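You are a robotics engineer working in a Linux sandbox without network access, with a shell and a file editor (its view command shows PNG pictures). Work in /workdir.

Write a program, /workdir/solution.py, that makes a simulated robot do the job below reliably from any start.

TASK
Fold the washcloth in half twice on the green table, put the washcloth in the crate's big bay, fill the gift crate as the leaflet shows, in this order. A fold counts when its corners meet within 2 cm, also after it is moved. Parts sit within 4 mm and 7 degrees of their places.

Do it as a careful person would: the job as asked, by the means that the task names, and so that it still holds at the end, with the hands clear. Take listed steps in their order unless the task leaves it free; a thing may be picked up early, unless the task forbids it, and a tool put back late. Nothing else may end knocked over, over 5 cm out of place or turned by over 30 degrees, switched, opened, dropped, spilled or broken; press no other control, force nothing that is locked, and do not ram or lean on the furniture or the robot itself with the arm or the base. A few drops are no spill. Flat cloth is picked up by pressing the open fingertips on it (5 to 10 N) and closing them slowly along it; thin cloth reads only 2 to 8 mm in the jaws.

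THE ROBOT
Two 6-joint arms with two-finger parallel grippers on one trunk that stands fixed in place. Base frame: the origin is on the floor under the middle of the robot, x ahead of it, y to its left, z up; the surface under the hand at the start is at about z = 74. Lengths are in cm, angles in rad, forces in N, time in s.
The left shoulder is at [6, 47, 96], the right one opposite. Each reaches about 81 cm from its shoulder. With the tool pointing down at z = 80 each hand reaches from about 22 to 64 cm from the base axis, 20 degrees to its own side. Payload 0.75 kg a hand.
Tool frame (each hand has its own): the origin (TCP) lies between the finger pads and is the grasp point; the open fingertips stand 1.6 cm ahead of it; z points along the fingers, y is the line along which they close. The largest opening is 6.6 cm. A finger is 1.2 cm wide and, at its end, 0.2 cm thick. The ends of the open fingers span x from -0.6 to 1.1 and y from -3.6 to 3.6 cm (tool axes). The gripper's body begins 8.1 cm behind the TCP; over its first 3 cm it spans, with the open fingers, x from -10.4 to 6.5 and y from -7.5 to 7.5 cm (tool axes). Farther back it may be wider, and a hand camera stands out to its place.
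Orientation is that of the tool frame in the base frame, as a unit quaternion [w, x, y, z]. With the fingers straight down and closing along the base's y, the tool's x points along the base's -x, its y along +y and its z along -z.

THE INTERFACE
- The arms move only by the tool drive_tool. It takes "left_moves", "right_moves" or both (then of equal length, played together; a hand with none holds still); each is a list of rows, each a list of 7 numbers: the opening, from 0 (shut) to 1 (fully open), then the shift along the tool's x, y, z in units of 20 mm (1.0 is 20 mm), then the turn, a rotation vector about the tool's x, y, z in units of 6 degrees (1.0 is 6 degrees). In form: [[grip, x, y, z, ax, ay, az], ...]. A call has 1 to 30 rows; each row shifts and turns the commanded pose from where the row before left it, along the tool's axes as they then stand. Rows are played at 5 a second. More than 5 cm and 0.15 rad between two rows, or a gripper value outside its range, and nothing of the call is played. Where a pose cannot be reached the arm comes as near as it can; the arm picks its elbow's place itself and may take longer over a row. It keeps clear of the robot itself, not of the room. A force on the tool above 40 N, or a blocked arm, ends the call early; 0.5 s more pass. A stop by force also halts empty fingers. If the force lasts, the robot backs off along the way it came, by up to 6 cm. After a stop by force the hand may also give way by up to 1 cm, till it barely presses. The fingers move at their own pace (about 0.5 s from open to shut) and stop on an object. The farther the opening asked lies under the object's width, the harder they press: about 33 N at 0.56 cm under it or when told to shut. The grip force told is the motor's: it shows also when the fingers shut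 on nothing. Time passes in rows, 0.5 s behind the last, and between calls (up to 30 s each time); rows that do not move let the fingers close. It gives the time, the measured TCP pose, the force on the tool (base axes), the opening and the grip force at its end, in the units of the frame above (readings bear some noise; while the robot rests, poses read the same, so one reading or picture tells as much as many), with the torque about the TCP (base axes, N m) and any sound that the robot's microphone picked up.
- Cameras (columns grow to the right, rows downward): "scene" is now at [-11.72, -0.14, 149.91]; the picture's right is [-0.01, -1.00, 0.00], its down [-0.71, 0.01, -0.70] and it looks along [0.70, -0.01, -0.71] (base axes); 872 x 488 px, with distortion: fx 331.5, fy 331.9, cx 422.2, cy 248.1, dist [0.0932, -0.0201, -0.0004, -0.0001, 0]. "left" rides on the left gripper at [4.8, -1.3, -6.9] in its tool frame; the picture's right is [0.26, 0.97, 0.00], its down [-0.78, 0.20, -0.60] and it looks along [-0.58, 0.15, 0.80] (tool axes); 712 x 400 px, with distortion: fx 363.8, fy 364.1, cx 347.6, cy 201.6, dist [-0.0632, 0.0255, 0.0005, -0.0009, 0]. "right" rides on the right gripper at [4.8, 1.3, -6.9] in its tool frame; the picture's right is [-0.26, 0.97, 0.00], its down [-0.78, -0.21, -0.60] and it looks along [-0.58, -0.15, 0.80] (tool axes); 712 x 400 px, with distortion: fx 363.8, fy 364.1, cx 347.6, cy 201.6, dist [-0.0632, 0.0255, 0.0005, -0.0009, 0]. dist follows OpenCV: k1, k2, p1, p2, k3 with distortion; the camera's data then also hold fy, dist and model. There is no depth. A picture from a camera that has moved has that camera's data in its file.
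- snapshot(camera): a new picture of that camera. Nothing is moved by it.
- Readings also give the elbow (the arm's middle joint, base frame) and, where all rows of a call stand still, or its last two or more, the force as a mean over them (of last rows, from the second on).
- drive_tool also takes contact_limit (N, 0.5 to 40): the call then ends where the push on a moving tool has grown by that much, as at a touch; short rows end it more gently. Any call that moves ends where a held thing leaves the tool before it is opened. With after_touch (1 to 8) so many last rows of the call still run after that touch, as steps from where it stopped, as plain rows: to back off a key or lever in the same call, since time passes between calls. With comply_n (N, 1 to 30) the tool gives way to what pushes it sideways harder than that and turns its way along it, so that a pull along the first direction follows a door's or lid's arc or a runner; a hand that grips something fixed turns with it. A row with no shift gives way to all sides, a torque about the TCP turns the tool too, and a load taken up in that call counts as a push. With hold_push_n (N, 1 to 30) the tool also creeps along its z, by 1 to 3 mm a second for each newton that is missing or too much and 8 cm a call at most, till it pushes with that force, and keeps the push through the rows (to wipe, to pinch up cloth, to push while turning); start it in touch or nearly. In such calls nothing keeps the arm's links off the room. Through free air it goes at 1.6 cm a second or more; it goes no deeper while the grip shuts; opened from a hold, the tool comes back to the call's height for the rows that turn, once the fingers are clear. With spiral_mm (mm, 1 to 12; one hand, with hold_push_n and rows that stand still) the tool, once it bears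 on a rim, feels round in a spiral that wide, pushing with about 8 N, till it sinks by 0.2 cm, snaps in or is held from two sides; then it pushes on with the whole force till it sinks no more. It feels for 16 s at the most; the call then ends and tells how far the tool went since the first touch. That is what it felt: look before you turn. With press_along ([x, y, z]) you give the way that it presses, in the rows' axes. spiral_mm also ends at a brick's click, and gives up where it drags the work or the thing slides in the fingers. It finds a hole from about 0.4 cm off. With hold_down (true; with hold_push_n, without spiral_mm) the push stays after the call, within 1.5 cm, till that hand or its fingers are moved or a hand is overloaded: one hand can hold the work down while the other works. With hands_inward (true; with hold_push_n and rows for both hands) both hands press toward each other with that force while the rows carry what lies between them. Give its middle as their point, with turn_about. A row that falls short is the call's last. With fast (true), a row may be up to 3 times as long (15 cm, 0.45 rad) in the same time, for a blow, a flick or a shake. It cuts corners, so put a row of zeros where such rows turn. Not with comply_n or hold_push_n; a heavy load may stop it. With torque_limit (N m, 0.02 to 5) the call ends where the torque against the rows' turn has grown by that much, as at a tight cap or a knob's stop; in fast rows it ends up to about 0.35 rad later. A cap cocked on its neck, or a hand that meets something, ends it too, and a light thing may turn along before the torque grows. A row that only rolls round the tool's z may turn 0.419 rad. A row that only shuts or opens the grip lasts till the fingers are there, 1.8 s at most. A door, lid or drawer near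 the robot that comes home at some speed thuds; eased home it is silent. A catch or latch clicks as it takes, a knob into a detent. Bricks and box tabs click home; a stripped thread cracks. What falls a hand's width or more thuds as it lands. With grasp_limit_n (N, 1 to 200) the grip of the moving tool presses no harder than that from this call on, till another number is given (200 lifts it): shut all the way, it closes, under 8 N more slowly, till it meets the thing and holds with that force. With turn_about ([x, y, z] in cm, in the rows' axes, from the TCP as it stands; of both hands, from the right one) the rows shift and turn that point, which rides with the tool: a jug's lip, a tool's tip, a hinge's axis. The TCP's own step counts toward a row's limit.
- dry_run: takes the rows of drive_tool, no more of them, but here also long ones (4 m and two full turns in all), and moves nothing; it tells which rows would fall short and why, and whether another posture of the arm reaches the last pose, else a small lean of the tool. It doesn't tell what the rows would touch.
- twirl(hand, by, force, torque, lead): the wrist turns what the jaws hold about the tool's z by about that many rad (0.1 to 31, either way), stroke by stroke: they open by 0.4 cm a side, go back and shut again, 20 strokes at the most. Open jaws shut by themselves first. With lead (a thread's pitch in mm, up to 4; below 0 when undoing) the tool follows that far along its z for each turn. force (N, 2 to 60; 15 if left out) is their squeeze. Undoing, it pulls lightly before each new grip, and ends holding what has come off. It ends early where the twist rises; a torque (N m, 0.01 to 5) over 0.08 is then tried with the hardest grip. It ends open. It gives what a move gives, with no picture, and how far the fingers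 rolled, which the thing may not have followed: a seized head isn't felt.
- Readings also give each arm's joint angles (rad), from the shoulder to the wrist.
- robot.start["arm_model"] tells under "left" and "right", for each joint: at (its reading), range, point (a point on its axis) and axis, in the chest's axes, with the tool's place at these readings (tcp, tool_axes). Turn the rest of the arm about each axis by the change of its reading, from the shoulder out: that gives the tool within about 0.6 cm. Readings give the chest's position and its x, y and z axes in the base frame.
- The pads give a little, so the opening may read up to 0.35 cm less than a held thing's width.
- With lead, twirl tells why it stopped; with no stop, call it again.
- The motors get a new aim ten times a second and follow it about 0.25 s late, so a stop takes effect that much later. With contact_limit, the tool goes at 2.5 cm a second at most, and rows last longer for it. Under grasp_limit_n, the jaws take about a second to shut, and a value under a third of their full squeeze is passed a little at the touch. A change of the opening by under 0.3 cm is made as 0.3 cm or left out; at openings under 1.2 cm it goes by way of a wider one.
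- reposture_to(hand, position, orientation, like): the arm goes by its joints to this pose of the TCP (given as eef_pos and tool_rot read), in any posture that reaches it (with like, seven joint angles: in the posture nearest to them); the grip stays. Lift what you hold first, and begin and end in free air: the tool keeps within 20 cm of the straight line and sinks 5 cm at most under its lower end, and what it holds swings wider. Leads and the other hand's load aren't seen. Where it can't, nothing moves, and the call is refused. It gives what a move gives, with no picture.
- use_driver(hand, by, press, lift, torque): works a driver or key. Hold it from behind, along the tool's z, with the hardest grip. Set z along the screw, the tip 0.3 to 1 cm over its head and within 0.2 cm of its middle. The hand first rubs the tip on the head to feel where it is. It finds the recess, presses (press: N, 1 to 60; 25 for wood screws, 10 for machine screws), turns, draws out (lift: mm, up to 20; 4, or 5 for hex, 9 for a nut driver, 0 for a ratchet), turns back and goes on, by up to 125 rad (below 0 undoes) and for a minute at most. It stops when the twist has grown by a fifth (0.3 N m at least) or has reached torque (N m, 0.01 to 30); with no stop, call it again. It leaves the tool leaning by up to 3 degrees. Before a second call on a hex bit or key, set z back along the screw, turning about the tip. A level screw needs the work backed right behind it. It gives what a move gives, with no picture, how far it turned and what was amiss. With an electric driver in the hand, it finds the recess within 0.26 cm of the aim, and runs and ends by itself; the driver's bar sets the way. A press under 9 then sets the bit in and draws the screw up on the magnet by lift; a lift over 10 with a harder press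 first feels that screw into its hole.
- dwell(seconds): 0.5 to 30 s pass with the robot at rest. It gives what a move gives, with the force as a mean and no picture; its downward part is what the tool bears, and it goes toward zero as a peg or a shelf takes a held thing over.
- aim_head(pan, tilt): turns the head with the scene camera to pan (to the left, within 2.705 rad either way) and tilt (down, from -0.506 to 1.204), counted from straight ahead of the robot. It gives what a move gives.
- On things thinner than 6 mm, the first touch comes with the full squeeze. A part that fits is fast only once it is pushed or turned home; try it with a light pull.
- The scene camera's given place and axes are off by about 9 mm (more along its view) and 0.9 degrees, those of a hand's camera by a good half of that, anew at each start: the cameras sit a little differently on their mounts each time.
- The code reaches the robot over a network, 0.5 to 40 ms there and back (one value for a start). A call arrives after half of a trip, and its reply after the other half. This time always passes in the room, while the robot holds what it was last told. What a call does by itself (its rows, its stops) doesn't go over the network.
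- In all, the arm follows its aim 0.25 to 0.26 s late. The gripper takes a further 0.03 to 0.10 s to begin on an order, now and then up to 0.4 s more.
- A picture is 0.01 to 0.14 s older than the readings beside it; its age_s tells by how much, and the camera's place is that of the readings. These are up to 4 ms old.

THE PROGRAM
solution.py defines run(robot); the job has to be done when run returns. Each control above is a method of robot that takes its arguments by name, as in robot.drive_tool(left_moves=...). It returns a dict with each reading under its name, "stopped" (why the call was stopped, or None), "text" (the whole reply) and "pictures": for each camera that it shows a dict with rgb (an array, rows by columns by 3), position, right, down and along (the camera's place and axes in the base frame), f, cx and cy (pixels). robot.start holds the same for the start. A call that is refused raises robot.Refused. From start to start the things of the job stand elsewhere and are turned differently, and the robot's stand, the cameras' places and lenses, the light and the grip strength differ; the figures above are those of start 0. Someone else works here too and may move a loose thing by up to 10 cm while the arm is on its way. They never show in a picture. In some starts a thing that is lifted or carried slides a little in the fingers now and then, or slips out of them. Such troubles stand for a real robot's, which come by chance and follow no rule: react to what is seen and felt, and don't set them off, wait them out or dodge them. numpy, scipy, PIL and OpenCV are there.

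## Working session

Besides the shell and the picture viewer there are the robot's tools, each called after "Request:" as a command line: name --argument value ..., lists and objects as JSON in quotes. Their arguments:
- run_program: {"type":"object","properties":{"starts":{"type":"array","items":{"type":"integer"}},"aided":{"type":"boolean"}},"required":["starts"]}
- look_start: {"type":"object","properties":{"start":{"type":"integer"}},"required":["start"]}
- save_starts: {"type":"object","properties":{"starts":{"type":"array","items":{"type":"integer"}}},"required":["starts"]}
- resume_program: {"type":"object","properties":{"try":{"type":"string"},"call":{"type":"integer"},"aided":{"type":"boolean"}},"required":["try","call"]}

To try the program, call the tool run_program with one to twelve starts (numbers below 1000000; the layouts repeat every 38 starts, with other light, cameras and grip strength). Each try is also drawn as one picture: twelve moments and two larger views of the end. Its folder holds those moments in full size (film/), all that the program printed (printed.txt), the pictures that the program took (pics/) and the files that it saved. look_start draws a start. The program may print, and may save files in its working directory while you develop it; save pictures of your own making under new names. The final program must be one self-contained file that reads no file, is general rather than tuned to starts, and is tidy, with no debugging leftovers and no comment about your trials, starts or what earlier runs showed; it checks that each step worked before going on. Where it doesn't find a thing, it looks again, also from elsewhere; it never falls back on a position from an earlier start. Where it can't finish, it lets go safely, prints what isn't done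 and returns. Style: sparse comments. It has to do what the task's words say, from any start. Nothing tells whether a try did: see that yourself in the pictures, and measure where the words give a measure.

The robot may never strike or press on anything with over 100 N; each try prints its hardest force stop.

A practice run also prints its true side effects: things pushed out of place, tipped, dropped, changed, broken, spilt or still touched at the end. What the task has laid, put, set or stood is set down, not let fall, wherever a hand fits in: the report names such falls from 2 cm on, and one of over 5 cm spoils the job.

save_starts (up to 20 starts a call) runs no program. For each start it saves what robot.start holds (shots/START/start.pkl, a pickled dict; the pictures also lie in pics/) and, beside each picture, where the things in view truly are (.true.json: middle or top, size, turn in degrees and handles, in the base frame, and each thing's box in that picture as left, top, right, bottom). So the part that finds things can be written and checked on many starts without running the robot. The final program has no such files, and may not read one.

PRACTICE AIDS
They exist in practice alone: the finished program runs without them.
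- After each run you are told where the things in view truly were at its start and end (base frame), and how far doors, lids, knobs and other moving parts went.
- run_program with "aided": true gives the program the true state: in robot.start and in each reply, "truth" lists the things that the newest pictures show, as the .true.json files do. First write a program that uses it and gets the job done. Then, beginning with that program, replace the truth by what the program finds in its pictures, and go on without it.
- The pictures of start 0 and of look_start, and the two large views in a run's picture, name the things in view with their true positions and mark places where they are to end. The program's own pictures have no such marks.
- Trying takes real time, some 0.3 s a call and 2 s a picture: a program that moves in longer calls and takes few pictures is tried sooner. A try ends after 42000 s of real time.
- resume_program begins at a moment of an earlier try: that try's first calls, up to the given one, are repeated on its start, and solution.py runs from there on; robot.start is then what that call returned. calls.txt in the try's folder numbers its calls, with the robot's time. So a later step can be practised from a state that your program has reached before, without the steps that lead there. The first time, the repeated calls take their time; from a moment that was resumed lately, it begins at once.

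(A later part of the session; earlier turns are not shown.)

View /workdir/tmp/m.png

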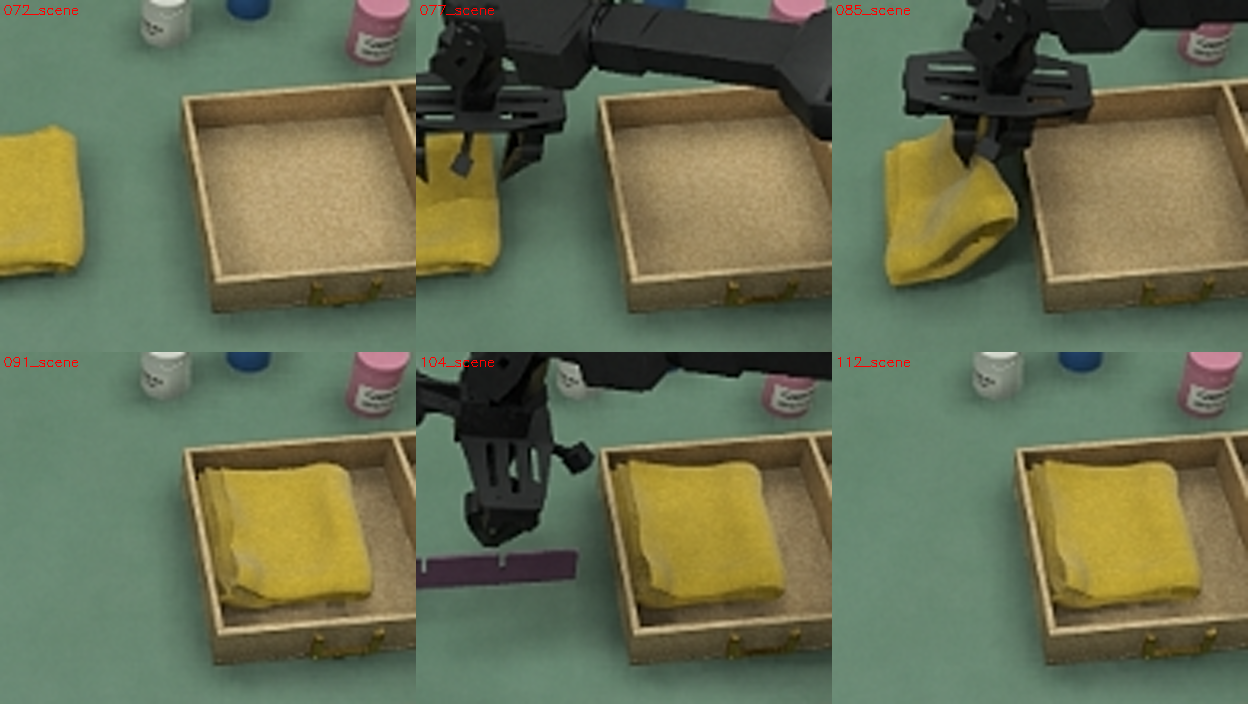

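```bash
cd /workdir; cat t48.py; for r in 043 045 046 047 048 049 050 053 060 069; do for d in runs/${r}_*; do echo "== $d"; grep -E "trailing|CORNERS (before stow|end|after|rel|stow)|crate " $d/log.txt | grep -v drawn | cut -c1-150 | head -6; done; done; cat m29.py
```

```text
import glob,re,numpy as np,sys
np.set_printoptions(precision=1,suppress=True,linewidth=200)
for f in sorted(glob.glob('runs/*/log.txt')):
    if f[5:8]<(sys.argv[1] if len(sys.argv)>1 else '0'): continue
    t=open(f).read(); g=lambda k:[np.array(m.split(),float).reshape(4,3) for m in re.findall(r'CORNERS '+k+r' \[([^\]]*)\]',t)]
    if not g('before fold_first') or not g('before fold_second'): continue
    C0=g('before fold_first')[0][:,:2]; d=C0-C0.mean(0); o=[np.argmax(d@k) for k in ((-1,1),(-1,1*1),(1,-1),(1,1))]
    o=[np.argmax(d@k) for k in ((-1,1),(1,1),(1,-1),(-1,-1))]
    C=g('before fold_second')[-1][o,:2]; y=(C[0]+C[1]-C[2]-C[3]); y/=np.linalg.norm(y); R=np.array([(y[1],-y[0]),y])
    mx=lambda C:round(float(np.linalg.norm(C[:,None,:2]-C[:,:2],axis=2).max()),2)
    s=f[5:18]+' strip '+str(R@(C[1]-C[0]))+str(R@(C[2]-C[3]))
    for k in ('before stow','end'):
        if g(k): C=g(k)[-1][o]; s+=f' |{k[-4:]} '+' '.join(str((R if k!='end' else np.eye(2))@(c-C[0])[:2]) for c in C[1:])+f' {mx(C)}'
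    print(s,' off',re.findall(r'off middle \[([^\]]*)\]',t))
== runs/043_start9
007 observe crate None 1.00 2.49 [-0.81  0.77  0.79 -0.01  0.   -0.01]
010 observe crate right 0.97 4.25 [-0.51  1.32  0.03  0.05  0.   -0.04]
013 observe crate right 0.90 0.87 [ 0.16  0.11  0.01  0.   -0.   -0.01]
016 observe crate right 1.00 0.99 [ 0.06  0.04 -0.07  0.    0.   -0.  ]
019 observe crate left 1.00 1.65 [-0.52 -0.13 -0.12  0.   -0.   -0.  ]
021 observe crate None 1.00 0.06 [ 0.01  0.02  0.   -0.    0.    0.  ]
== runs/045_start26
070 observe crate None 1.00 0.06 [-0.   -0.02  0.   -0.   -0.   -0.  ]
== runs/046_start1
071 observe crate None 1.00 0.01 [-0.01 -0.    0.   -0.    0.   -0.  ]
== runs/047_start1
070 observe crate None 1.00 0.01 [-0.01 -0.01  0.   -0.    0.   -0.  ]
== runs/048_start1
072 observe crate None 1.00 0.01 [-0.01 -0.01  0.   -0.    0.    0.  ]
073 trailing 8.76 28.90
== runs/049_start26
071 observe crate None 1.00 0.09 [-0.   -0.03  0.   -0.   -0.   -0.  ]
072 trailing 9.13 27.81
== runs/050_start54
007 observe crate None 1.00 8.38 [-1.55  1.27  1.79  0.01 -0.02  0.  ]
010 observe crate right 1.00 6.85 [ 2.62  0.88  0.3  -0.02 -0.05  0.05]
013 observe crate right 0.87 1.39 [ 0.2   0.02 -0.02 -0.   -0.   -0.  ]
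016 observe crate right 1.00 0.29 [ 0.06  0.13 -0.03  0.   -0.    0.  ]
019 observe crate left 0.89 1.92 [ 0.18 -0.02  0.16  0.   -0.01  0.  ]
021 observe crate None 1.00 0.12 [-0.   -0.01  0.01 -0.   -0.   -0.  ]
== runs/050_start55
007 observe crate None 0.99 1.53 [ 0.31  0.12 -0.63  0.01 -0.    0.01]
010 observe crate right 1.00 10.72 [-1.06 -0.13 -0.19  0.04  0.01  0.01]
013 observe crate right 0.80 0.86 [ 0.21  0.02  0.11  0.   -0.   -0.  ]
016 observe crate right 1.00 0.71 [ 0.13  0.02 -0.09  0.   -0.    0.  ]
019 observe crate left 1.00 1.41 [ 0.12  0.1  -0.22  0.01 -0.01  0.  ]
021 observe crate None 0.99 0.10 [ 0.02  0.03  0.01  0.   -0.   -0.  ]
== runs/053_start90
007 observe crate None 0.99 2.89 [-0.53  0.7   0.63 -0.01 -0.01  0.01]
010 observe crate right 0.99 2.03 [ 1.26 -0.34  0.1  -0.02 -0.03  0.02]
013 observe crate right 1.00 4.18 [ 0.28 -0.03 -0.03 -0.   -0.   -0.01]
016 observe crate right 1.00 2.51 [-0.12  0.12 -0.15  0.    0.    0.  ]
019 observe crate left 0.97 1.68 [ 0.38  0.23 -0.28  0.01 -0.01 -0.  ]
021 observe crate None 0.98 0.08 [ 0.01  0.01  0.02 -0.   -0.    0.  ]
== runs/053_start92
007 observe crate None 1.00 1.30 [ 0.22  0.16 -0.42  0.01 -0.    0.  ]
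010 observe crate right 1.00 5.94 [ 0.92 -0.45  0.25 -0.02 -0.05  0.03]
013 observe crate right 0.95 0.86 [ 0.23 -0.04  0.02 -0.   -0.   -0.  ]
016 observe crate right 1.00 0.55 [ 0.02  0.09 -0.1   0.   -0.    0.  ]
019 observe crate left 1.00 4.69 [-1.49 -1.09  0.16 -0.01  0.   -0.  ]
021 observe crate None 1.00 0.07 [ 0.01  0.    0.01  0.    0.   -0.  ]
== runs/060_start90
034 observe crate None 0.99 0.03 [ 0.    0.    0.01 -0.    0.    0.  ]
054 observe crate None 0.99 0.03 [ 0.   -0.    0.01 -0.    0.    0.  ]
076 observe crate None 0.99 0.02 [ 0.01 -0.    0.01 -0.   -0.    0.  ]
096 observe crate None 0.99 0.02 [ 0.    0.    0.01 -0.   -0.    0.  ]
115 observe crate None 0.99 0.02 [ 0.01 -0.    0.01 -0.   -0.    0.  ]
116 CORNERS before stow [47.2 11.7 74.4 45.6 12.5 76.3 46.5 12.1 75.5 45.2 14.2 74.6] xy [1.79 0.81 3.2  0.98 1.75 2.47] 3d 3.21
== runs/069_start59
007 observe crate None 1.00 1.55 [ 0.59  0.06 -0.96  0.01 -0.    0.01]
010 observe crate right 1.00 1.23 [ 0.3  -0.39  0.11 -0.   -0.02  0.02]
013 observe crate right 1.00 0.58 [ 0.22 -0.04  0.02 -0.   -0.   -0.  ]
016 observe crate right 1.00 0.18 [-0.05  0.05 -0.06  0.    0.    0.  ]
019 observe crate left 1.00 0.31 [ 0.04 -0.05  0.19 -0.   -0.   -0.  ]
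021 observe crate None 1.00 0.06 [ 0.    0.02 -0.    0.    0.    0.  ]
== runs/069_start63
007 observe crate None 1.00 1.50 [-0.77  0.72  0.57 -0.    0.01 -0.  ]
010 observe crate right 0.96 3.11 [-1.35  0.44 -0.21  0.03  0.03 -0.05]
013 observe crate right 0.98 1.12 [ 0.12  0.04  0.02 -0.   -0.    0.  ]
016 observe crate right 1.00 1.06 [-0.05  0.1  -0.05  0.    0.    0.  ]
019 observe crate left 0.98 0.97 [-0.36  0.01 -0.06 -0.    0.   -0.  ]
021 observe crate None 0.99 0.07 [-0.   -0.01  0.01 -0.    0.    0.  ]
def rel(job,tag):
    job.world.look()
    t=job.body.robot.truth.get('washcloth',[{}])[0]; C=np.array(t.get('own_corners',np.zeros((4,3))))
    C=apply(inv(job.world.place('crate')),C); D=C[:,None]-C
    note('REL',tag,C[0],'top',C[1]-C[0],'3rd',C[2]-C[0],'2nd',C[3]-C[0],'xy',np.linalg.norm(D[...,:2],axis=2).max(),'3d',np.linalg.norm(D,axis=2).max(),'w',job.right.width,'tip',apply(inv(job.world.place('crate'))@job.right.tool(),1.6*Z))
    return C
@guarded
def run(robot):
    job=resumed(robot,Job)
    rl=job.release
    def release(*a):
        rel(job,'lowered'); rl(*a); rel(job,'released')
    job.release=release
    job.stow(job.outline(1.3))
    job.smooth(); rel(job,'stroked'); job.world.look(job.right)
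```

```bash
cd /workdir; for r in 043 044 045 046 047 048 049 050 053 060 069; do for d in runs/${r}_*; do echo "== $d $(grep -E 'trailing' $d/log.txt|tr '\n' ' ')"; grep -E "CORNERS (before stow|end)" $d/log.txt | cut -c1-100|tail -2;  grep -E "REL" $d/log.txt | cut -c1-190 ; done; done; python3 t48.py 040
```

```text
== runs/043_start9 
059 CORNERS before stow [46.1 13.2 74.3 45.7 12.7 76.2 46.3 13.8 75.5 46.8 14.3 74.8] xy [0.64 0.63 
078 CORNERS end [ 44.9 -14.6  74.9  44.7 -13.7  76.9  45.  -13.8  76.   45.3 -13.8  75.2] xy [0.92 0
== runs/044_start26 
059 REL before [ 6.45 51.08  0.3 ] top [-0.7  0.4  1.7] 3rd [0.4 1.1 1.1] 2nd [0.8 1.1 0.5] xy 1.66 3d 2.04 w 4.96 tip [ -6.3  -10.15  23.62]
070 REL pinched [ 7.15 50.38  0.3 ] top [-0.6  0.6  1.7] 3rd [0.5 1.2 1.1] 2nd [0.8 1.1 0.5] xy 1.49 3d 1.91 w 1.16 tip [ 0.87 42.47  3.62]
072 REL way0 [ 8.07 26.68  0.3 ] top [-0.4  1.2  1.4] 3rd [0.7 1.4 0.7] 2nd [1.  0.9 0.1] xy 1.57 3d 1.93 w 1.16 tip [ 0.6  22.17  7.21]
074 REL way1 [ 7.68 18.58  0.4 ] top [-0.2  2.7  3.4] 3rd [1.  2.8 1.7] 2nd [1.  1.2 0.4] xy 2.97 3d 4.35 w 1.12 tip [ 0.81 14.22  7.33]
076 REL way2 [ 8.28 15.88  1.1 ] top [-0.4 -0.1  3.5] 3rd [1.  0.1 2.8] 2nd [1.1 0.  1.9] xy 1.50 3d 3.52 w 1.12 tip [0.77 8.62 4.43]
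078 REL way3 [ 8.08 12.78  0.9 ] top [-0.5  0.1  1.8] 3rd [0.9 0.6 1.2] 2nd [1.1 0.5 0.6] xy 1.65 3d 2.04 w 1.12 tip [0.88 3.91 2.3 ]
080 REL way4 [ 8.08 12.78  0.9 ] top [-0.4  0.3  1.7] 3rd [1.  0.7 1.2] 2nd [1.1 0.5 0.6] xy 1.51 3d 1.87 w 1.12 tip [1.36 4.39 1.84]
082 REL way5 [ 8.48 13.78  0.9 ] top [-0.3  1.6  1.6] 3rd [0.8 2.  1.1] 2nd [0.9 1.  0.7] xy 2.15 3d 2.42 w 1.12 tip [2.2  6.41 1.8 ]
084 REL released [ 8.48 13.88  0.9 ] top [-0.1  1.5  1.7] 3rd [0.8 2.2 1.1] 2nd [0.9 1.1 0.7] xy 2.34 3d 2.59 w 3.44 tip [1.39 5.32 8.31]
086 REL parked [ 8.48 13.88  0.9 ] top [-0.1  1.5  1.7] 3rd [0.8 2.2 1.1] 2nd [0.9 1.1 0.7] xy 2.34 3d 2.59 w 3.44 tip [-6.3  -9.97 23.25]
090 REL end [ 8.58 14.08  0.9 ] top [-0.2  2.1  1.5] 3rd [0.7 2.1 0.9] 2nd [0.8 1.6 0.8] xy 2.21 3d 2.59 w 6.56 tip [ -5.95 -10.06  23.61]
== runs/045_start26 
072 REL lowered [ 8.88 14.78  0.9 ] top [-0.8  0.3  1.8] 3rd [0.5 0.8 1.5] 2nd [0.5 0.8 0.9] xy 1.39 3d 1.99 w 1.20 tip [1.61 6.02 2.22]
074 REL released [ 8.88 14.58  0.9 ] top [-0.7 -0.2  1.8] 3rd [0.5 0.9 1.4] 2nd [0.5 0.8 0.8] xy 1.63 3d 1.94 w 3.48 tip [0.72 3.62 8.6 ]
077 REL stroked [ 8.88 14.58  0.9 ] top [0.3 0.9 2. ] 3rd [0.5 1.2 1.4] 2nd [0.5 1.1 0.8] xy 1.30 3d 2.21 w 0.00 tip [ 5.97 12.37  5.88]
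== runs/046_start1 
073 REL lowered [ 7.65 16.24  2.3 ] top [-1.1 -0.8  2.3] 3rd [-0.1 -0.   2.4] 2nd [0.3 0.  1.6] xy 1.61 3d 2.67 w 1.46 tip [1.58 6.52 2.29]
075 REL released [ 7.75 14.44  0.9 ] top [-0.09 -1.4   1.8 ] 3rd [0.6 0.  1.2] 2nd [0.5 0.5 0.6] xy 1.99 3d 2.33 w 3.48 tip [0.79 3.96 8.69]
078 REL stroked [ 7.75 14.54  0.9 ] top [1.6  0.01 1.9 ] 3rd [1.4  1.11 1.  ] 2nd [1.19 1.4  0.4 ] xy 1.84 3d 2.48 w 0.00 tip [ 6.12 12.38  5.86]
== runs/047_start1 
072 REL lowered [ 8.45 16.24  2.1 ] top [-0.7 -0.9  2.2] 3rd [ 0.3 -0.1  2.2] 2nd [0.4 0.  1.5] xy 1.42 3d 2.48 w 1.46 tip [2.15 6.27 2.35]
074 REL released [ 8.45 16.24  2.1 ] top [-0.5 -0.9  2.2] 3rd [ 0.3 -0.1  2.2] 2nd [0.4 0.  1.6] xy 1.27 3d 2.43 w 6.42 tip [1.37 2.76 8.29]
077 REL stroked [ 8.45 16.24  2.  ] top [ 0.7 -0.7  2.9] 3rd [0.6 0.  2.9] 2nd [0.5 0.  1.9] xy 0.99 3d 3.06 w 0.00 tip [ 5.91 12.34  5.85]
== runs/048_start1 073 trailing 8.76 28.90 
075 REL lowered [ 7.95 16.14  1.4 ] top [-0.19 -1.4   1.9 ] 3rd [ 0.6 -0.3  1.8] 2nd [0.6 0.1 1.4] xy 1.70 3d 2.37 w 1.39 tip [1.07 5.63 2.15]
077 REL released [ 7.95 16.14  1.4 ] top [ 0.11 -1.4   1.9 ] 3rd [ 0.6 -0.3  1.8] 2nd [0.6 0.1 1.4] xy 1.58 3d 2.36 w 6.38 tip [0.66 1.64 8.46]
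080 REL stroked [ 7.95 16.24  1.2 ] top [ 0.8 -0.5  3. ] 3rd [0.7 0.  2.6] 2nd [0.6 0.  1.8] xy 0.94 3d 3.14 w 0.00 tip [ 5.91 12.37  5.87]
== runs/049_start26 072 trailing 9.13 27.81 
074 REL lowered [ 7.98 15.18  0.9 ] top [-0.6  0.3  1.8] 3rd [0.9 0.7 1.2] 2nd [1.2 0.6 0.6] xy 1.82 3d 2.18 w 1.28 tip [0.9  6.52 2.18]
076 REL released [ 7.98 15.18  0.9 ] top [-0.4  0.1  1.8] 3rd [0.9 0.7 1.2] 2nd [1.2 0.6 0.6] xy 1.68 3d 2.06 w 6.44 tip [0.08 2.71 8.41]
079 REL stroked [ 7.98 15.18  0.9 ] top [-0.1  1.   1.7] 3rd [1.  1.  1.3] 2nd [1.2 1.  0.6] xy 1.56 3d 1.97 w 0.00 tip [ 5.84 12.33  6.04]
== runs/050_start54 071 trailing 6.95 29.67 
059 CORNERS before stow [41.9 12.8 74.3 46.2 10.2 80.  48.2 13.2 74.9 48.5 14.1 74.3] xy [5.02 6.31 
078 CORNERS end [ 47.3 -19.1  74.9  51.8 -22.3  79.2  52.5 -19.7  75.9  52.6 -18.8  75.5] xy [5.52 5
== runs/050_start55 071 trailing 7.44 30.11 
058 CORNERS before stow [45.4 13.  74.3 45.3 13.  76.1 46.1 14.2 75.4 46.4 14.  74.7] xy [0.1  1.39 
078 CORNERS end [ 46.7 -13.8  76.4  46.9 -14.7  78.3  46.8 -13.8  78.4  47.1 -13.8  77.6] xy [0.92 0
== runs/053_start90 
040 CORNERS end [45.1 20.  74.3 46.4 -9.7 74.4 50.2 -6.8 74.4 45.5 22.4 74.4] xy [29.73 27.28  2.43 
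== runs/053_start92 069 trailing 7.06 29.78 
056 CORNERS before stow [48.2 10.8 74.3 47.8 10.2 76.2 48.4 11.2 75.5 48.9 11.9 74.8] xy [0.72 0.45 
076 CORNERS end [ 51.3 -19.7  75.   52.1 -20.3  77.1  51.7 -19.1  76.4  51.6 -18.8  75.5] xy [1.   0
== runs/060_start90 129 trailing 6.64 29.99 
116 CORNERS before stow [47.2 11.7 74.4 45.6 12.5 76.3 46.5 12.1 75.5 45.2 14.2 74.6] xy [1.79 0.81 
136 CORNERS end [ 47.2 -14.1  75.   47.2 -14.3  77.1  47.4 -14.7  76.3  45.6 -13.9  75.9] xy [0.2  0
== runs/069_start59 072 trailing 7.84 29.50 
060 CORNERS before stow [46.3 12.1 74.3 47.5 11.5 76.3 47.8 12.3 75.4 47.6 13.3 74.8] xy [1.34 1.51 
079 CORNERS end [ 46.3 -13.9  76.8  47.6 -15.9  78.1  47.5 -14.7  77.7  47.  -14.1  77.4] xy [2.39 1
== runs/069_start63 070 trailing 8.61 28.48 
058 CORNERS before stow [44.4 11.4 74.3 45.  10.8 76.2 45.7 11.7 75.5 45.5 12.3 74.8] xy [0.85 1.33 
077 CORNERS end [ 45.9 -24.2  75.1  47.3 -24.5  77.5  47.  -23.8  77.3  46.7 -23.8  76.6] xy [1.43 1
042_start26/l strip [0.7 1.1][0.8 1.3] |stow [0.8 1.1] [0.4 1.1] [-0.7  0.4] 1.66 |end [0.9 2.3] [0.8 3.6] [-0.1  3.6] 3.69  off []
043_start9/lo strip [0.6 1.1][0.7 1.1] |stow [0.7 1.1] [0.2 0.6] [-0.4 -0.5] 1.94 |end [0.4 0.8] [0.1 0.8] [-0.2  0.9] 0.92  off []
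050_start54/l strip [6.7 1.1][2.9 0.9] |stow [6.6 1.1] [6.3 0.2] [ 4.2 -2.7] 6.73 |end [5.3 0.3] [ 5.2 -0.6] [ 4.5 -3.2] 5.52  off []
050_start55/l strip [0.9 1. ][1.1 1. ] |stow [1. 1.] [0.7 1.2] [-0.1 -0. ] 1.49 |end [0.4 0. ] [0.1 0. ] [ 0.2 -0.9] 0.92  off []
053_start90/l strip [0.6 2.3][4.1 2.5] |end [0.4 2.4] [  5.1 -26.8] [  1.3 -29.7] 32.11  off []
053_start92/l strip [0.7 1. ][0.6 1.2] |stow [0.7 1.1] [0.2 0.4] [-0.4 -0.6] 2.02 |end [0.3 0.9] [0.4 0.6] [ 0.8 -0.6] 1.58  off []
060_start90/l strip [-1.8  2.7][0.9 2.7] |stow [-1.7  2.7] [-0.6  0.5] [-1.5  1. ] 3.2 |end [-1.6  0.2] [ 0.2 -0.6] [ 0.  -0.2] 1.97  off ['0.1  1.57', '-1.13  1.44', '-0.79  0.52']
069_start59/l strip [1.3 1.2][0.5 1.1] |stow [1.3 1.2] [1.5 0.2] [ 1.2 -0.6] 1.8 |end [ 0.7 -0.2] [ 1.2 -0.8] [ 1.3 -2. ] 2.39  off ['0.05 0.31']
069_start63/l strip [1.2 0.9][0.8 1.2] |stow [1.1 0.9] [1.3 0.3] [ 0.6 -0.6] 1.58 |end [0.8 0.4] [1.1 0.4] [ 1.4 -0.3] 1.43  off ['0.25 0.35']
```

```bash
cd /workdir; for d in runs/031_* runs/037_* runs/042_* runs/043_* runs/050_start55 runs/053_start92 runs/060_* runs/069_*; do echo "== $d"; grep -E " crease| drawn \[| cloth |pinch|lifted|CORNERS before (stow|fold_second)" $d/log.txt | cut -c1-110 | awk '/fold_second/{f=1} f{print} /before stow/{f=0}'; done
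```

```text
== runs/031_start0
== runs/037_start1
040 CORNERS before fold_second [45.6 20.3 74.3 45.2 -9.3 74.4 46.1 -8.1 74.8 46.1 21.6 74.8] xy [29.6  28.4   
046 pinch None (([-0.89  0.18 -0.1 ] 0.80))
048 lifted None (0.65)
050 drawn [ 0.11  2.5   0.    0.    0.   -0.05] 1.18 -15.68 0.00 15.09
052 crease -0.24 0.00 0.18 0.85
054 crease 0.60 0.00 0.96 0.74
058 cloth [40.05  6.58] [16.27 15.53]
058 CORNERS before stow [46.6 13.1 74.3 45.9 13.  76.2 46.8 13.7 75.5 47.1 14.3 74.8] xy [0.71 0.63 1.3  1.14 
== runs/042_start26
040 CORNERS before fold_second [ 44.7  11.   74.3  44.7 -18.8  74.4  45.5 -17.5  74.8  45.4  12.1  74.8] xy [2
047 pinch None (([-0.63  0.2   0.13] 1.04))
049 lifted None (1.00)
051 drawn [-0.15 -0.12  0.    0.    0.   -0.02] 1.19 -15.37 0.02 15.28
053 crease 0.49 0.02 0.19 -0.57
057 cloth [39.2   4.44] [16.22 15.48]
057 CORNERS before stow [44.7 11.1 74.3 44.  11.5 76.  45.1 12.2 75.4 45.5 12.2 74.8] xy [0.81 1.17 1.36 1.3  
== runs/043_start9
040 CORNERS before fold_second [45.4 21.  74.3 44.8 -8.6 74.4 45.5 -7.5 74.9 46.  22.1 74.8] xy [29.61 28.5   
049 pinch None (([-0.82  0.36  0.01] 0.70))
051 lifted None (0.64)
053 drawn [ 0.17  2.54  0.    0.    0.   -0.03] 1.20 -15.37 -0.01 15.25
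055 crease -0.20 -0.01 0.01 0.42
059 cloth [39.81  6.23] [16.27 15.71]
059 CORNERS before stow [46.1 13.2 74.3 45.7 12.7 76.2 46.3 13.8 75.5 46.8 14.3 74.8] xy [0.64 0.63 1.3  1.25 
== runs/050_start55
040 CORNERS before fold_second [45.3 20.9 74.3 44.  -8.7 74.3 45.1 -7.7 74.8 46.2 21.9 74.7] xy [29.63 28.6   
048 pinch None (([-0.7   0.58  0.15] 0.77))
050 lifted None (0.64)
052 drawn [-0.24  2.34  0.    0.    0.   -0.03] 1.28 -15.29 0.07 15.09
054 crease 0.37 0.07 0.16 -0.27
058 cloth [39.21  7.45] [16.32 15.8 ]
058 CORNERS before stow [45.4 13.  74.3 45.3 13.  76.1 46.1 14.2 75.4 46.4 14.  74.7] xy [0.1  1.39 1.41 1.44 
== runs/053_start92
040 CORNERS before fold_second [ 47.5  16.1  74.3  47.1 -13.7  74.4  47.7 -12.5  74.9  48.2  17.1  74.8] xy [2
046 pinch None (([-0.62  0.05 -0.06] 0.73))
048 lifted None (0.62)
050 drawn [ 0.07  2.27  0.    0.    0.   -0.04] 1.16 -15.36 0.01 15.31
052 crease -0.09 0.01 0.08 0.37
056 cloth [41.54  4.19] [16.6  15.68]
056 CORNERS before stow [48.2 10.8 74.3 47.8 10.2 76.2 48.4 11.2 75.5 48.9 11.9 74.8] xy [0.72 0.45 1.3  1.17 
== runs/060_start90
097 CORNERS before fold_second [45.6 20.6 74.4 48.2 -9.  74.4 48.7 -6.2 74.9 43.5 23.  74.8] xy [29.71 26.98  
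106 pinch None (([-0.46  0.09 -0.05] 0.79))
108 lifted None (0.68)
110 drawn [-0.03  2.81  0.    0.    0.   -0.02] 0.92 -16.00 0.01 15.90
112 crease 0.07 0.01 0.00 -0.13
116 cloth [41.04  5.34] [16.56 16.36]
116 CORNERS before stow [47.2 11.7 74.4 45.6 12.5 76.3 46.5 12.1 75.5 45.2 14.2 74.6] xy [1.79 0.81 3.2  0.98 
== runs/069_start59
041 CORNERS before fold_second [44.6 21.1 74.3 45.5 -8.5 74.4 46.  -7.4 74.9 45.9 22.3 74.7] xy [29.61 28.53  
050 pinch None (([-0.77  0.53  0.08] 0.82))
052 lifted None (0.77)
054 drawn [ 0.96  2.63  0.    0.    0.   -0.05] 1.00 -15.46 0.06 15.31
056 crease 0.17 0.06 0.23 0.45
060 cloth [40.83  5.65] [16.35 15.64]
060 CORNERS before stow [46.3 12.1 74.3 47.5 11.5 76.3 47.8 12.3 75.4 47.6 13.3 74.8] xy [1.34 1.51 1.77 0.85 
== runs/069_start63
040 CORNERS before fold_second [ 44.1  11.2  74.3  44.2 -18.6  74.4  45.  -17.4  74.9  45.3  12.1  74.8] xy [2
046 pinch None (([-0.63  0.03 -0.08] 0.73))
048 lifted None (0.63)
050 drawn [-0.07  1.21  0.    0.    0.   -0.02] 1.13 -15.35 0.04 15.33
052 crease 0.02 0.04 0.14 0.51
054 crease 0.45 0.04 0.50 0.38
058 cloth [39.36  4.41] [16.32 15.69]
058 CORNERS before stow [44.4 11.4 74.3 45.  10.8 76.2 45.7 11.7 75.5 45.5 12.3 74.8] xy [0.85 1.33 1.42 1.14 
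```

```bash
cd /workdir; cat res.sh; cat kit.py; cat src/c_robot.py
```

```text
#!/bin/bash
# res.sh RUN tag : embeds a checkpoint in tmp/res.py
python3 - $1 $2 <<'PY'
import sys,glob,base64,re
d=sorted(glob.glob('runs/'+sys.argv[1]+'*'))[0]
n=re.findall(r'CHECKPOINT '+sys.argv[2]+r' call (\d+)',open(d+'/log.txt').read())[-1]
b=base64.b64encode(open(f'{d}/cp_{sys.argv[2]}.pkl','rb').read()).decode()
open('tmp/res.py','w').write(f'''BLOB = "{b}"
def resumed(robot, cls):
    import base64
    job = cls.__new__(cls); keep = robot.start
    if 'left_joint angles' not in keep: robot.start = robot.dwell(seconds=0.5)
    job.__init__(robot); restore(job, base64.b64decode(BLOB), {n} + robot.n)
    return job
''')
print('resume',d,'call',n)
PY
KIND={'long':'long divider','short':'short divider','card':'gift card'}
def truth_of(job):
    """held thing relative to the crate: truth minus estimate"""
    tr=job.body.robot.truth; w=job.world
    if not tr or w.grip is None: return ''
    if job.fresh: w.look()
    S=w.shapes['held']; P=inv(w.place('crate'))@w.place('held'); e=apply(P,S.middle)
    b=tr["crate's big bay"][0]; R=rz(b['yaw']+90); c=np.array(b['top'])-R@(0,6.7,.6)
    t=min((t for n in (*KIND.values(),*NAMES) for t in tr.get(n,[])),key=lambda t:np.linalg.norm(t['centre']-c-e))
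    return 'true',(t['centre']-c)@R,'est',e,'yaw',t['yaw'],round(float(np.degrees(np.arctan2(P[1,0],P[0,0]))),1),'tilt',t.get('tilt'),round(float(np.degrees(np.arccos(min(1,P[2,2])))),1),'crate',c[:2]
NAMES=('bath oil bottle','bath foam bottle','bath salt jar','body scrub jar','body butter jar','clay mask jar')
Setup.truth=truth_of; Setup.fresh=True
from src.b_vision import *


# Arms

LOW = vec(-3.054, -1.815, 0.035, -3.054, -1.833, -3.054)
HIGH = vec(3.054, 1.222, 3.107, 3.054, 2.199, 3.054)
EASY_LOW = vec(-1.7, -1.3, 0.5, -2.6, 0.3, -2.93)
EASY_HIGH = vec(1.7, 1.15, 2.8, 2.6, 2.12, 2.93)
UPPER, FORE, HAND = vec(5.955, 0, 30), 30.0, 19.97
OPEN = 6.6
FINGER_LINES = (((0.877, 0.244, 1.45), (1.62, 1.802, -2.2)), ((0.3, -0.016, 1.516), (-0.3, -0.013, 1.494)),
                ((-0.139, -0.005, 1.45), (-1.956, 0.496, -3.6)))
FINGER_HULLS = (
    [(0.85, -0.02, 1.55), (0.85, 0.25, 1.55), (-0.2, -0.02, 1.55), (-0.2, 0.25, 1.55), (1.7, 1.95, -2.5),
     (1.9, 0.45, -3.6), (1.9, 2.3, -3.6), (-2.6, 0.6, -5.4), (-2.6, 2.3, -5.4)],
    [(x, y, z) for y in (0.45, 2.55) for x, z in ((1.9, -3.6), (2.6, -4.35), (2.9, -5.2), (2.7, -6.2), (-2.6, -6.2))])


def prism(outline, half, step=1.2):
    """Points round an outline in x and z, drawn out to either side in y."""
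    corners = np.array(outline, float)
    rim = np.vstack([np.linspace(a, b, int(np.linalg.norm(b - a) / step) + 1, endpoint=False)
                     for a, b in zip(corners, np.roll(corners, -1, 0))])
    return np.array([(x, y, z) for x, z in rim for y in np.linspace(-half, half, int(2 * half / step) + 2)])


FINGER = np.array([(x, y, z) for z in np.linspace(1.6, -8, 17)
                   for x in np.linspace(np.interp(-z, (-1.6, 3.6, 5), (-0.4, -2.4, -2.8)),
                                        np.interp(-z, (-1.6, 2.4, 3.6), (0.9, 1.9, 2.9)), 4)
                   for y in np.linspace(np.interp(-z, (0, 3.6), (0, 0.4)), np.interp(-z, (-1.6, 3.6), (0.27, 2.5)), 4)])
PALM = (prism([(-2.7, -8.1), (2.8, -8.1), (2.8, -10.7), (-2.7, -10.7)], 7.5),
        prism([(2.8, -8.3), (4.3, -7.6), (5.3, -6.8), (6.6, -8.2), (5.5, -9.4), (2.8, -9.2)], 2.2),
        prism([(-3.2, -11), (-6.2, -11.4), (-10.4, -9.7), (-11.4, -12), (-7.3, -14), (-3.2, -14)], 2.3))


class Trouble(Exception):
    pass


class Slip(Trouble):
    pass


def shoulder(name):
    return vec(6, 47 * SIDE[name], 96)


def links(name, q):
    s = -SIDE[name]
    T = pose(shoulder(name), rexp(Z * s * q[0]))
    out = [T]
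    for p, turn in ((0 * Z, Y * q[1]), (UPPER, Y * q[2]), (FORE * Z, Z * s * q[3]), (0 * Z, Y * q[4]),
                    (HAND * Z, Z * s * q[5])):
        T = T @ pose(p, rexp(turn))
        out.append(T)
    return out


def forward(name, q):
    return links(name, q)[-1]


def inverse(name, T):
    s = -SIDE[name]
    w = T[:3, 3] - HAND * T[:3, 2] - shoulder(name)
    upper, bend = np.linalg.norm(UPPER), np.arctan2(UPPER[0], UPPER[2])
    c = (w @ w - upper ** 2 - FORE ** 2) / (2 * upper * FORE)
    elbow = np.arccos(np.clip(c, -1, 1))
    lean = np.arctan2(np.hypot(w[0], w[1]), w[2]) - np.arctan2(FORE * np.sin(elbow), upper + FORE * np.cos(elbow))
    pan = np.arctan2(w[1], w[0])
    W = (rexp(Z * pan) @ rexp(Y * (lean + elbow))).T @ T[:3, :3]
    return vec(s * pan, lean - bend, elbow + bend, s * np.arctan2(W[1, 2], W[0, 2]),
               np.arccos(np.clip(W[2, 2], -1, 1)), s * np.arctan2(W[2, 1], -W[2, 0]))


def slopes(f, n, h=1e-4):
    """Twist of the pose f(x), in its own frame, for each part of x near 0."""
    back = inv(f(np.zeros(n)))
    return np.array([untwist(back @ f(h * e)) for e in np.eye(n)]).T / h


class Arm:
    """An arm whose poses are true ones: the readings' errors, once estimated, are taken out."""

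    def __init__(self, name):
        self.name, self.side = name, SIDE[name]
        self.error = np.zeros(18)
        along, right = unit(vec(-0.577, 0.153 * self.side, 0.802)), unit(vec(0.256 * self.side, 0.967, 0))
        down = unit(np.cross(along, right))
        self.mount = pose((4.76, -1.26 * self.side, -7.0), np.c_[np.cross(down, along), down, along])
        self.way, self.trim = np.zeros(6), np.zeros(6)
        self.opening = OPEN
        self.travel, self.load = np.zeros(6), np.zeros((0, 3))
        self.q = self.aim = self.command = self.width = self.force = None
        self.lost = True

    def read(self, reply):
        q = np.delete(np.array(reply[self.name + "_joint angles"], float), 2)
        T = forward(self.name, q)
        J = T[:3, :3] @ slopes(lambda d: forward(self.name, q + d), 6)[:3]
        self.q = q + J.T @ np.linalg.solve(J @ J.T + 100 * np.eye(3), reply[self.name + "_eef_pos"] - T[:3, 3])
        self.width = reply[self.name + "_grip_width"]
        self.force = np.array(reply[self.name + "_wrist_force"], float)

    def base(self, error):
        return pose(shoulder(self.name)) @ twist(error[:6]) @ pose(-shoulder(self.name))

    def tool(self, q=None, error=None):
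        error = self.error if error is None else error
        return self.base(error) @ forward(self.name, (self.q if q is None else q) + error[6:12] + error[12:])

    def camera(self):
        return self.tool() @ self.mount

    def target(self):
        return self.tool(self.aim)

    def joints(self, T):
        return inverse(self.name, inv(self.base(self.error)) @ T) - self.error[6:12] - self.error[12:]

    def reaches(self, T, spare=0.0):
        q = self.joints(T)
        return bool((q > EASY_LOW + spare).all() and (q < EASY_HIGH - spare).all())

    def stretch(self, q):
        return np.linalg.norm((links(self.name, q)[3][:3, 3] - shoulder(self.name))[:2])

    def order(self, q):
        """The pose to command so that the joints, with their sag and friction, come to q."""
        reach = self.stretch(q)
        sag = vec(0, -0.45 * reach, -5.5, 0, -3, 0)
        friction = vec(1.6, 0.8 + 0.23 * reach, 5.3, 2.6, 3.5, 2.0)
        self.way = np.where(np.abs(q - self.aim) > 7e-4, np.sign(q - self.aim), self.way)
        self.travel += np.abs(q - self.aim)
        self.aim = q
        return forward(self.name, np.clip(q + (sag + friction * self.way) / 1000 + self.trim, LOW + 0.02, HIGH - 0.02))

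    def line(self, *poses, start=None, step=3.0, turn=0.1):
        """Joint angles, a row apart, along straight lines through the poses."""
        start = self.aim if start is None else start
        path, A = [], self.tool(start)
        for B in poses:
            d = untwist(inv(A) @ B)
            n = int(max(np.linalg.norm(d[:3]) / step, np.linalg.norm(d[3:]) / turn)) + 1
            path += [self.joints(blend(A, B, (i + 1) / n)) for i in range(n)]
            A = B
        steps = np.abs(np.diff([start, *path], axis=0))
        if steps.max() > 0.6 or np.min(path, 0)[2] < 0.25 or (np.abs(np.array(path)[:, [3, 5]]) > 3.03).any():
            raise Trouble(f"the {self.name} arm cannot follow a path")
        return path

    def swing(self, goal, start=None, step=3.0, turn=0.1):
        """Joint angles, a row apart, as the joints turn evenly to those of goal."""
        start = self.aim if start is None else start
        T = [self.tool(start + (goal - start) * t) for t in np.linspace(0, 1, 7)]
        d = np.array([untwist(inv(a) @ b) for a, b in zip(T, T[1:])])
        n = int(6 * max(np.linalg.norm(d[:, :3], axis=1).max() / step, np.linalg.norm(d[:, 3:], axis=1).max() / turn))
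        return [start + (goal - start) * t for t in np.linspace(0, 1, n + 2)[1:]]

    def eased(self, path):
        """Far out, the shoulder stalls unless it rises slowly."""
        rows = []
        for a, b in zip([self.aim, *path], path):
            n = int(max(0, a[1] - b[1]) / np.interp(self.stretch(a), (48, 53, 56), (0.15, 0.04, 0.018))) + 1
            rows += list(np.linspace(a, b, n + 1)[1:])
        return rows

    def finger_points(self, points, width=None):
        half = Y * (self.width if width is None else width) / 2
        return [(np.array(points, float) + half) * (1, s, 1) for s in (-1, 1)]

    def hull(self, q, width=None):
        """Points of the hand and forearm, each with a radius, in the base frame."""
        frames = [self.base(self.error) @ T for T in links(self.name, q + self.error[6:12] + self.error[12:])]
        P = apply(frames[5], np.vstack([*self.finger_points(FINGER, self.opening if width is None else width),
                                        *PALM, self.load]))
        wrist = frames[3][:3, 3]
        spine = np.vstack([np.linspace(apply(frames[5], -13 * Z), wrist, 3), np.linspace(wrist, frames[2][:3, 3], 9)])
        return np.vstack([P, spine]), np.r_[np.zeros(len(P)), 3.5, 4.0, np.full(len(spine) - 2, 4.5)]

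    def mask_fingers(self, view):
        for hull in FINGER_HULLS:
            for P in self.finger_points(hull):
                C = apply(inv(self.mount), P)
                C[:, 2] = np.maximum(C[:, 2], 0.3)
                view.cover((C[:, None] + np.linspace(0, 1, 9)[:, None, None, None] * (C[None] - C[:, None])).reshape(-1, 3))

    def mask_arm(self, view, camera):
        """Leaves this arm out of another camera's picture."""
        frames = [inv(camera) @ self.base(self.error) @ T for T in links(self.name, self.q + self.error[6:12])]
        for P in (*self.finger_points(FINGER), *PALM):
            view.cover(apply(frames[5], P))
        joints = [apply(frames[5], -12 * Z), *(frames[i][:3, 3] for i in (3, 2, 1))]
        ball = 4.5 * unit(np.array(list(product((-1, 0, 1), repeat=3)), float))
        for a, b in zip(joints, joints[1:]):
            view.cover((np.linspace(a, b, 6)[:, None] + ball).reshape(-1, 3))

    def fit_mount(self, view):
        """Finds how the camera sits on the hand from the outline of the open fingers."""
        view.free[:] = True
        P, D, step = [], [], []
        for (a, b), n, sign in zip(np.array(FINGER_LINES), (30, 8, 30), (-1, 1, 1)):
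            for s, p in zip((-1, 1), self.finger_points(a + np.linspace(0.03, 1, n)[:, None] * (b - a))):
                P.append(p)
                D.append(np.tile(unit(b - a) * (1, s, 1), (n, 1)))
                step.append(np.full((n, 3), 60.0 * s * sign))
        edges = np.vstack(P), np.vstack(D), np.vstack(step), np.ones(sum(map(len, P)))
        J = slopes(lambda d: inv(self.mount @ twist(d)), 6)
        cov = J @ np.diag(vec(0.4, 0.4, 0.65, 0.006, 0.006, 0.006) ** 2) @ J.T
        nominal = inv(self.mount)
        fits = [fit_edges(view, M, edges, cov) for M in search_edges(view, nominal, edges, cov)]
        M, _, share = max(fits, key=lambda fit: fit[2])
        if share > 0.7:
            self.mount = inv(fit_edges(view, M, edges, cov, (2, 1.5, 1), nominal)[0])
        return share > 0.7


class Body:
    """Moves both arms."""

    def __init__(self, robot):
        self.robot = robot
        self.left, self.right = self.arms = Arm("left"), Arm("right")
        for arm in self.arms:
            arm.read(robot.start)
            arm.aim, arm.command = arm.q, forward(arm.name, arm.q)

    def note(self, *words):
        pass

    def call(self, control, **arguments):
        reply = getattr(self.robot, control)(**arguments)
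        for arm in self.arms:
            arm.read(reply)
        return reply

    def anchor(self, arm):
        """Rows are relative; a move by the joints sets the commanded pose anew. Failing that, it is estimated."""
        arm.aim, arm.trim = arm.q, np.zeros(6)
        T = arm.command = arm.order(arm.q)
        x, y, z, w = Rotation.from_matrix(T[:3, :3]).as_quat().tolist()
        try:
            self.call("reposture_to", hand=arm.name, position=T[:3, 3].tolist(), orientation=[w, x, y, z])
        except self.robot.Refused:
            arm.lost = True
        else:
            arm.lost = False

    def play(self, paths, openings=None, **options):
        """Plays joint paths of one or both arms together. Gives why it stopped early, or None."""
        count = max(map(len, paths.values()))
        for first in range(0, count, 30):
            moves = {}
            for arm, path in paths.items():
                rows = moves[arm.name + "_moves"] = []
                for i in range(first, min(first + 30, count)):
                    if openings and arm in openings:
                        arm.opening = openings[arm][min(i, len(openings[arm]) - 1)]
                    T = arm.order(path[min(i, len(path) - 1)])
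                    d = untwist(inv(arm.command) @ T)
                    d /= max(1, np.linalg.norm(d[:3]) / 4.9, np.linalg.norm(d[3:]) / 0.148)
                    arm.command = arm.command @ twist(d)
                    rows.append(np.r_[np.clip(arm.opening / OPEN, 0, 1), d[:3] / 2, d[3:] / np.radians(6)].tolist())
            stopped = self.call("drive_tool", **moves, **options)["stopped"]
            for arm in paths:
                if stopped or np.abs(arm.q - arm.aim).max() > 0.15:
                    arm.aim, arm.command, arm.lost = arm.q, forward(arm.name, arm.q), True
                    stopped = stopped or "fell short"
            if stopped:
                return stopped
        return None

    def go(self, arm, *poses, step=3.0, turn=0.1):
        return self.play({arm: arm.line(*poses, step=step, turn=turn)})

    def settle(self, goals, within=0.1, tries=4):
        """In free air, trims the commands until the tools rest at their goals."""
        for _ in range(tries):
            paths = {}
            for arm, T in goals.items():
                miss = untwist(inv(arm.tool()) @ T)
                if np.linalg.norm(miss[:3]) + 8 * np.linalg.norm(miss[3:]) > within:
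                    arm.trim = np.clip(arm.trim + np.clip(arm.aim - arm.q, -0.02, 0.02), -0.04, 0.04)
                    arm.aim = arm.q
                    paths[arm] = arm.line(T)
            if not paths or self.play(paths):
                return

    def grip(self, arm, opening, rows=2, **options):
        return self.play({arm: [arm.aim] * rows}, {arm: [opening]}, **options)
```

```bash
cd /workdir; cat src/a_base.py src/e_setup.py
```

```text
from itertools import product

import numpy as np
import cv2
from scipy.spatial import cKDTree
from scipy.spatial.transform import Rotation
from scipy.stats import theilslopes

TABLE = 74.0
DOWN = np.diag([-1.0, 1.0, -1.0])
SIDE = {"left": 1.0, "right": -1.0}
X, Y, Z = np.eye(3)


def vec(*v):
    return np.array(v, float)


def unit(v):
    return v / (np.linalg.norm(v, axis=-1, keepdims=True) + 1e-12)


def rexp(v):
    return cv2.Rodrigues(np.asarray(v, float))[0]


def rlog(R):
    return Rotation.from_matrix(R).as_rotvec()


def rx(deg):
    return rexp(X * np.radians(deg))


def ry(deg):
    return rexp(Y * np.radians(deg))


def rz(deg):
    return rexp(Z * np.radians(deg))


def pose(p=(0, 0, 0), R=np.eye(3)):
    T = np.eye(4)
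    T[:3, :3], T[:3, 3] = R, p
    return T


def inv(T):
    return pose(-T[:3, :3].T @ T[:3, 3], T[:3, :3].T)


def apply(T, P):
    return np.asarray(P, float) @ T[:3, :3].T + T[:3, 3]


def twist(v):
    return pose(v[:3], rexp(v[3:]))


def untwist(T):
    return np.r_[T[:3, 3], rlog(T[:3, :3])]


def shifted(T, d):
    return pose(T[:3, 3] + d, T[:3, :3])


def blend(A, B, t):
    R = A[:3, :3] @ rexp(t * rlog(A[:3, :3].T @ B[:3, :3]))
    return pose(A[:3, 3] + t * (B[:3, 3] - A[:3, 3]), R)
from src.d_world import *


# Getting ready

PLATFORM = Shape([(-30, 18.3, -60, 60, 0, 83.1, "black")], step=50)
PARK = {name: pose((32, 50 * side, 99), DOWN) for name, side in SIDE.items()}
PANS = (-0.1, 0.3, -0.5)


def facing(yaw, lean=0.0):
    """Fingers down, camera looking toward yaw; a lean swings the fingertips that way."""
    return rz(yaw) @ ry(-lean) @ DOWN


def tip_pose(p, R):
    return pose(p - 1.6 * R[:, 2], R)


def bearing(arm, p):
    d = vec(*p[:2]) - shoulder(arm.name)[:2]
    return np.degrees(np.arctan2(d[1], d[0]))


def vantage(arm, target, R, distance, spot=(0, -0.3)):
    """The tool's pose from which the hand's camera shows a target at a spot of its picture."""
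    return pose(target - distance * R @ arm.mount[:3, :3] @ unit(vec(*spot, 1)) - R @ arm.mount[:3, 3], R)


class Setup:
    def __init__(self, robot):
        self.body = Body(robot)
        self.world = World(self.body)
        self.left, self.right = self.arms = self.body.arms
        self.pan = None

    def room(self, arm, q, width=None, without=(), floor=True):
        P, radius = arm.hull(q, width)
        return min(self.world.clearance(P, radius, without, floor), (PLATFORM.distance(P) - radius).min())

    def fits(self, arm, poses, width=None, without=(), least=0.3):
        """Tells whether an arm reaches all the poses and touches nothing there but the table."""
        return all(arm.reaches(T, 0.02) for T in poses) and all(
            self.room(arm, arm.joints(T), width, without, False) > least for T in poses)

    def apart(self, q_left, q_right):
        (P, r), (Q, s) = self.left.hull(q_left), self.right.hull(q_right)
        thin = cKDTree(P[r == 0]).query(Q)[0] - s
        thick = np.linalg.norm(P[r > 0][:, None] - Q, axis=2) - r[r > 0][:, None] - s
        return min(thin.min(), thick.min())

    def raised(self, arm, T, height):
        """Joint angles for a pose higher up, and nearer or more upright where it has to be."""
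        back = unit((shoulder(arm.name) - T[:3, 3]) * (1, 1, 0))
        up = shifted(T, Z * max(0, height - T[2, 3]))
        upright = pose(up[:3, 3], rexp(np.cross(T[:3, 2], -Z)) @ T[:3, :3])
        poses = (shifted(blend(up, upright, t), back * d) for d in range(0, 20, 2) for t in (0, 0.3, 0.6, 1))
        return arm.joints(next((U for U in poses if arm.reaches(U)), T))

    def route(self, arm, goal):
        """The lowest of a few ways to a goal that keeps clear of things."""
        here, end = arm.target(), arm.joints(goal)
        ends = [(T[:3, 3], self.room(arm, q)) for T, q in ((here, arm.aim), (goal, end))]
        ways = []
        for height in (0, 84, 89, 94, 100, 107):
            stops = [arm.aim] + [self.raised(arm, T, height) for T in (here, goal) if T[2, 3] < height - 1] + [end]
            spare = min(self.room(arm, q) - min(
                [2.0] + [room - 0.2 + 0.15 * np.linalg.norm(arm.tool(q)[:3, 3] - p) for p, room in ends])
                for a, b in zip(stops, stops[1:]) for q in arm.swing(b, a, step=2.0))
            ways.append((spare, [q for a, b in zip(stops, stops[1:]) for q in arm.swing(b, a, step=4.0, turn=0.135)]))
            if spare >= 0:
                break
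        spare, path = max(ways, key=lambda way: way[0])
        if spare < -1.0:
            raise Trouble(f"the {arm.name} arm has no free way")
        return path

    def travel(self, goals, last=None):
        """Takes hands to their goals; one of them may be held back to arrive last."""
        for _ in range(3):
            for arm in goals:
                if arm.lost:
                    self.body.anchor(arm)
            paths = {arm: arm.eased(self.route(arm, goal)) for arm, goal in goals.items()}
            if last:
                wait = max(len(path) for arm, path in paths.items() if arm is not last) + 4 - len(paths[last])
                paths[last] = [last.aim] * wait + paths[last]
            stopped = self.body.play(paths)
            if not stopped:
                return
            if "left the tool" in stopped:
                raise Slip("something has slipped out of the fingers")
            self.body.play({arm: arm.swing(arm.aim + (0, -0.07, -0.03, 0, 0.1, 0), step=0.9) for arm in goals})
        raise Trouble(f"an arm was stopped on its way ({stopped})")

    def sweep(self, keys, step=1.5, **options):
        """Moves hands in step with each other along straight lines through their poses."""
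        paths = {arm: [] for arm in keys}
        chains = {arm: [arm.target(), *poses] for arm, poses in keys.items()}
        for legs in zip(*(zip(chain, chain[1:]) for chain in chains.values())):
            moves = np.array([untwist(inv(A) @ B) for A, B in legs])
            n = int(max(np.linalg.norm(moves[:, :3], axis=1).max() / step,
                        np.linalg.norm(moves[:, 3:], axis=1).max() / 0.12)) + 1
            for arm, (A, B) in zip(keys, legs):
                paths[arm] += [arm.joints(blend(A, B, (i + 1) / n)) for i in range(n)]
        return self.body.play(paths, **options)

    def park(self, *arms):
        goals = {arm: PARK[arm.name] for arm in arms or self.arms
                 if arm.lost or not np.allclose(arm.target(), PARK[arm.name], atol=0.3)}
        if goals:
            self.travel(goals)

    def gaze(self, pan):
        if pan != self.pan:
            self.pan = pan
            self.body.call("aim_head", pan=pan, tilt=0.85)

    def overlook(self, arm, target, yaw, distance=30):
        """A pose from which a hand's camera shows a target, or None."""
        poses = (vantage(arm, target, facing(yaw, lean), distance) for lean in range(0, 60, 5))
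        return next((T for T in poses if arm.reaches(T)), None)

    def other_views(self):
        """Pictures from ever more places, for something that did not show."""
        for arm, x, y in ((self.right, 66, -45), (self.right, 64, -18), (self.right, 40, -33), (self.left, 45, 33),
                          (self.left, 58, 8)):
            T = self.overlook(arm, vec(x, y, TABLE + 3), bearing(arm, (x, y)), 36)
            if T is not None:
                self.park(*(other for other in self.arms if other is not arm))
                self.travel({arm: T})
                yield self.world.look(arm)
        self.park()
        for pan in (*PANS[1:], PANS[0]):
            self.gaze(pan)
            yield self.world.look()

    def survey(self):
        """With both hands parked, sees where everything stands now. Gives the jars that do not show."""
        world = self.world
        self.park()
        self.gaze(PANS[0])
        view = world.look()
        lost = [name for name in ("crate", "rack") if not world.track(view, name) and name not in world.found]
        if world.front is None:
            world.find_table(view)
        if world.leaflet is None:
            world.find_leaflet(view)
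        missing = [paint for paint in JARS if paint not in world.packed and not world.find_jar(view, paint)]
        for name in lost:
            if not any(world.find(view, name) for view in self.other_views()):
                raise Trouble(f"the {name} was not found")
        return missing

    def inspect(self, views):
        """Lets hands look at the crate or the rack: views gives each a name, a target and a heading."""
        goals = {arm: self.overlook(arm, target, yaw) for arm, (_, target, yaw) in views.items()}
        goals = {arm: T for arm, T in goals.items() if T is not None}
        if goals:
            self.travel(goals)
        for arm in goals:
            self.world.observe(self.world.look(arm), views[arm][0])

    def prepare(self):
        """Finds the things, and learns from several views how far the cameras and arms are off."""
        world = self.world
        self.park()
        for arm in self.arms:
            for yaw in (25, -25, None):
                if arm.fit_mount(world.look(arm)):
                    break
                if yaw is None:
                    raise Trouble(f"the {arm.name} camera does not show the fingers")
                self.travel({arm: pose((40, 35 * arm.side, 96), facing(yaw, -15))})
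        self.survey()
        crate, rack = (apply(world.place(name), 3 * Z) for name in ("crate", "rack"))
        for yaw in (0, 80, -80):
            self.inspect({self.left: ("rack", rack, -yaw), self.right: ("crate", crate, yaw)})
        self.park(self.right)
        self.inspect({self.left: ("crate", crate + 10 * Y, -70)})
        world.leaflet = None
```

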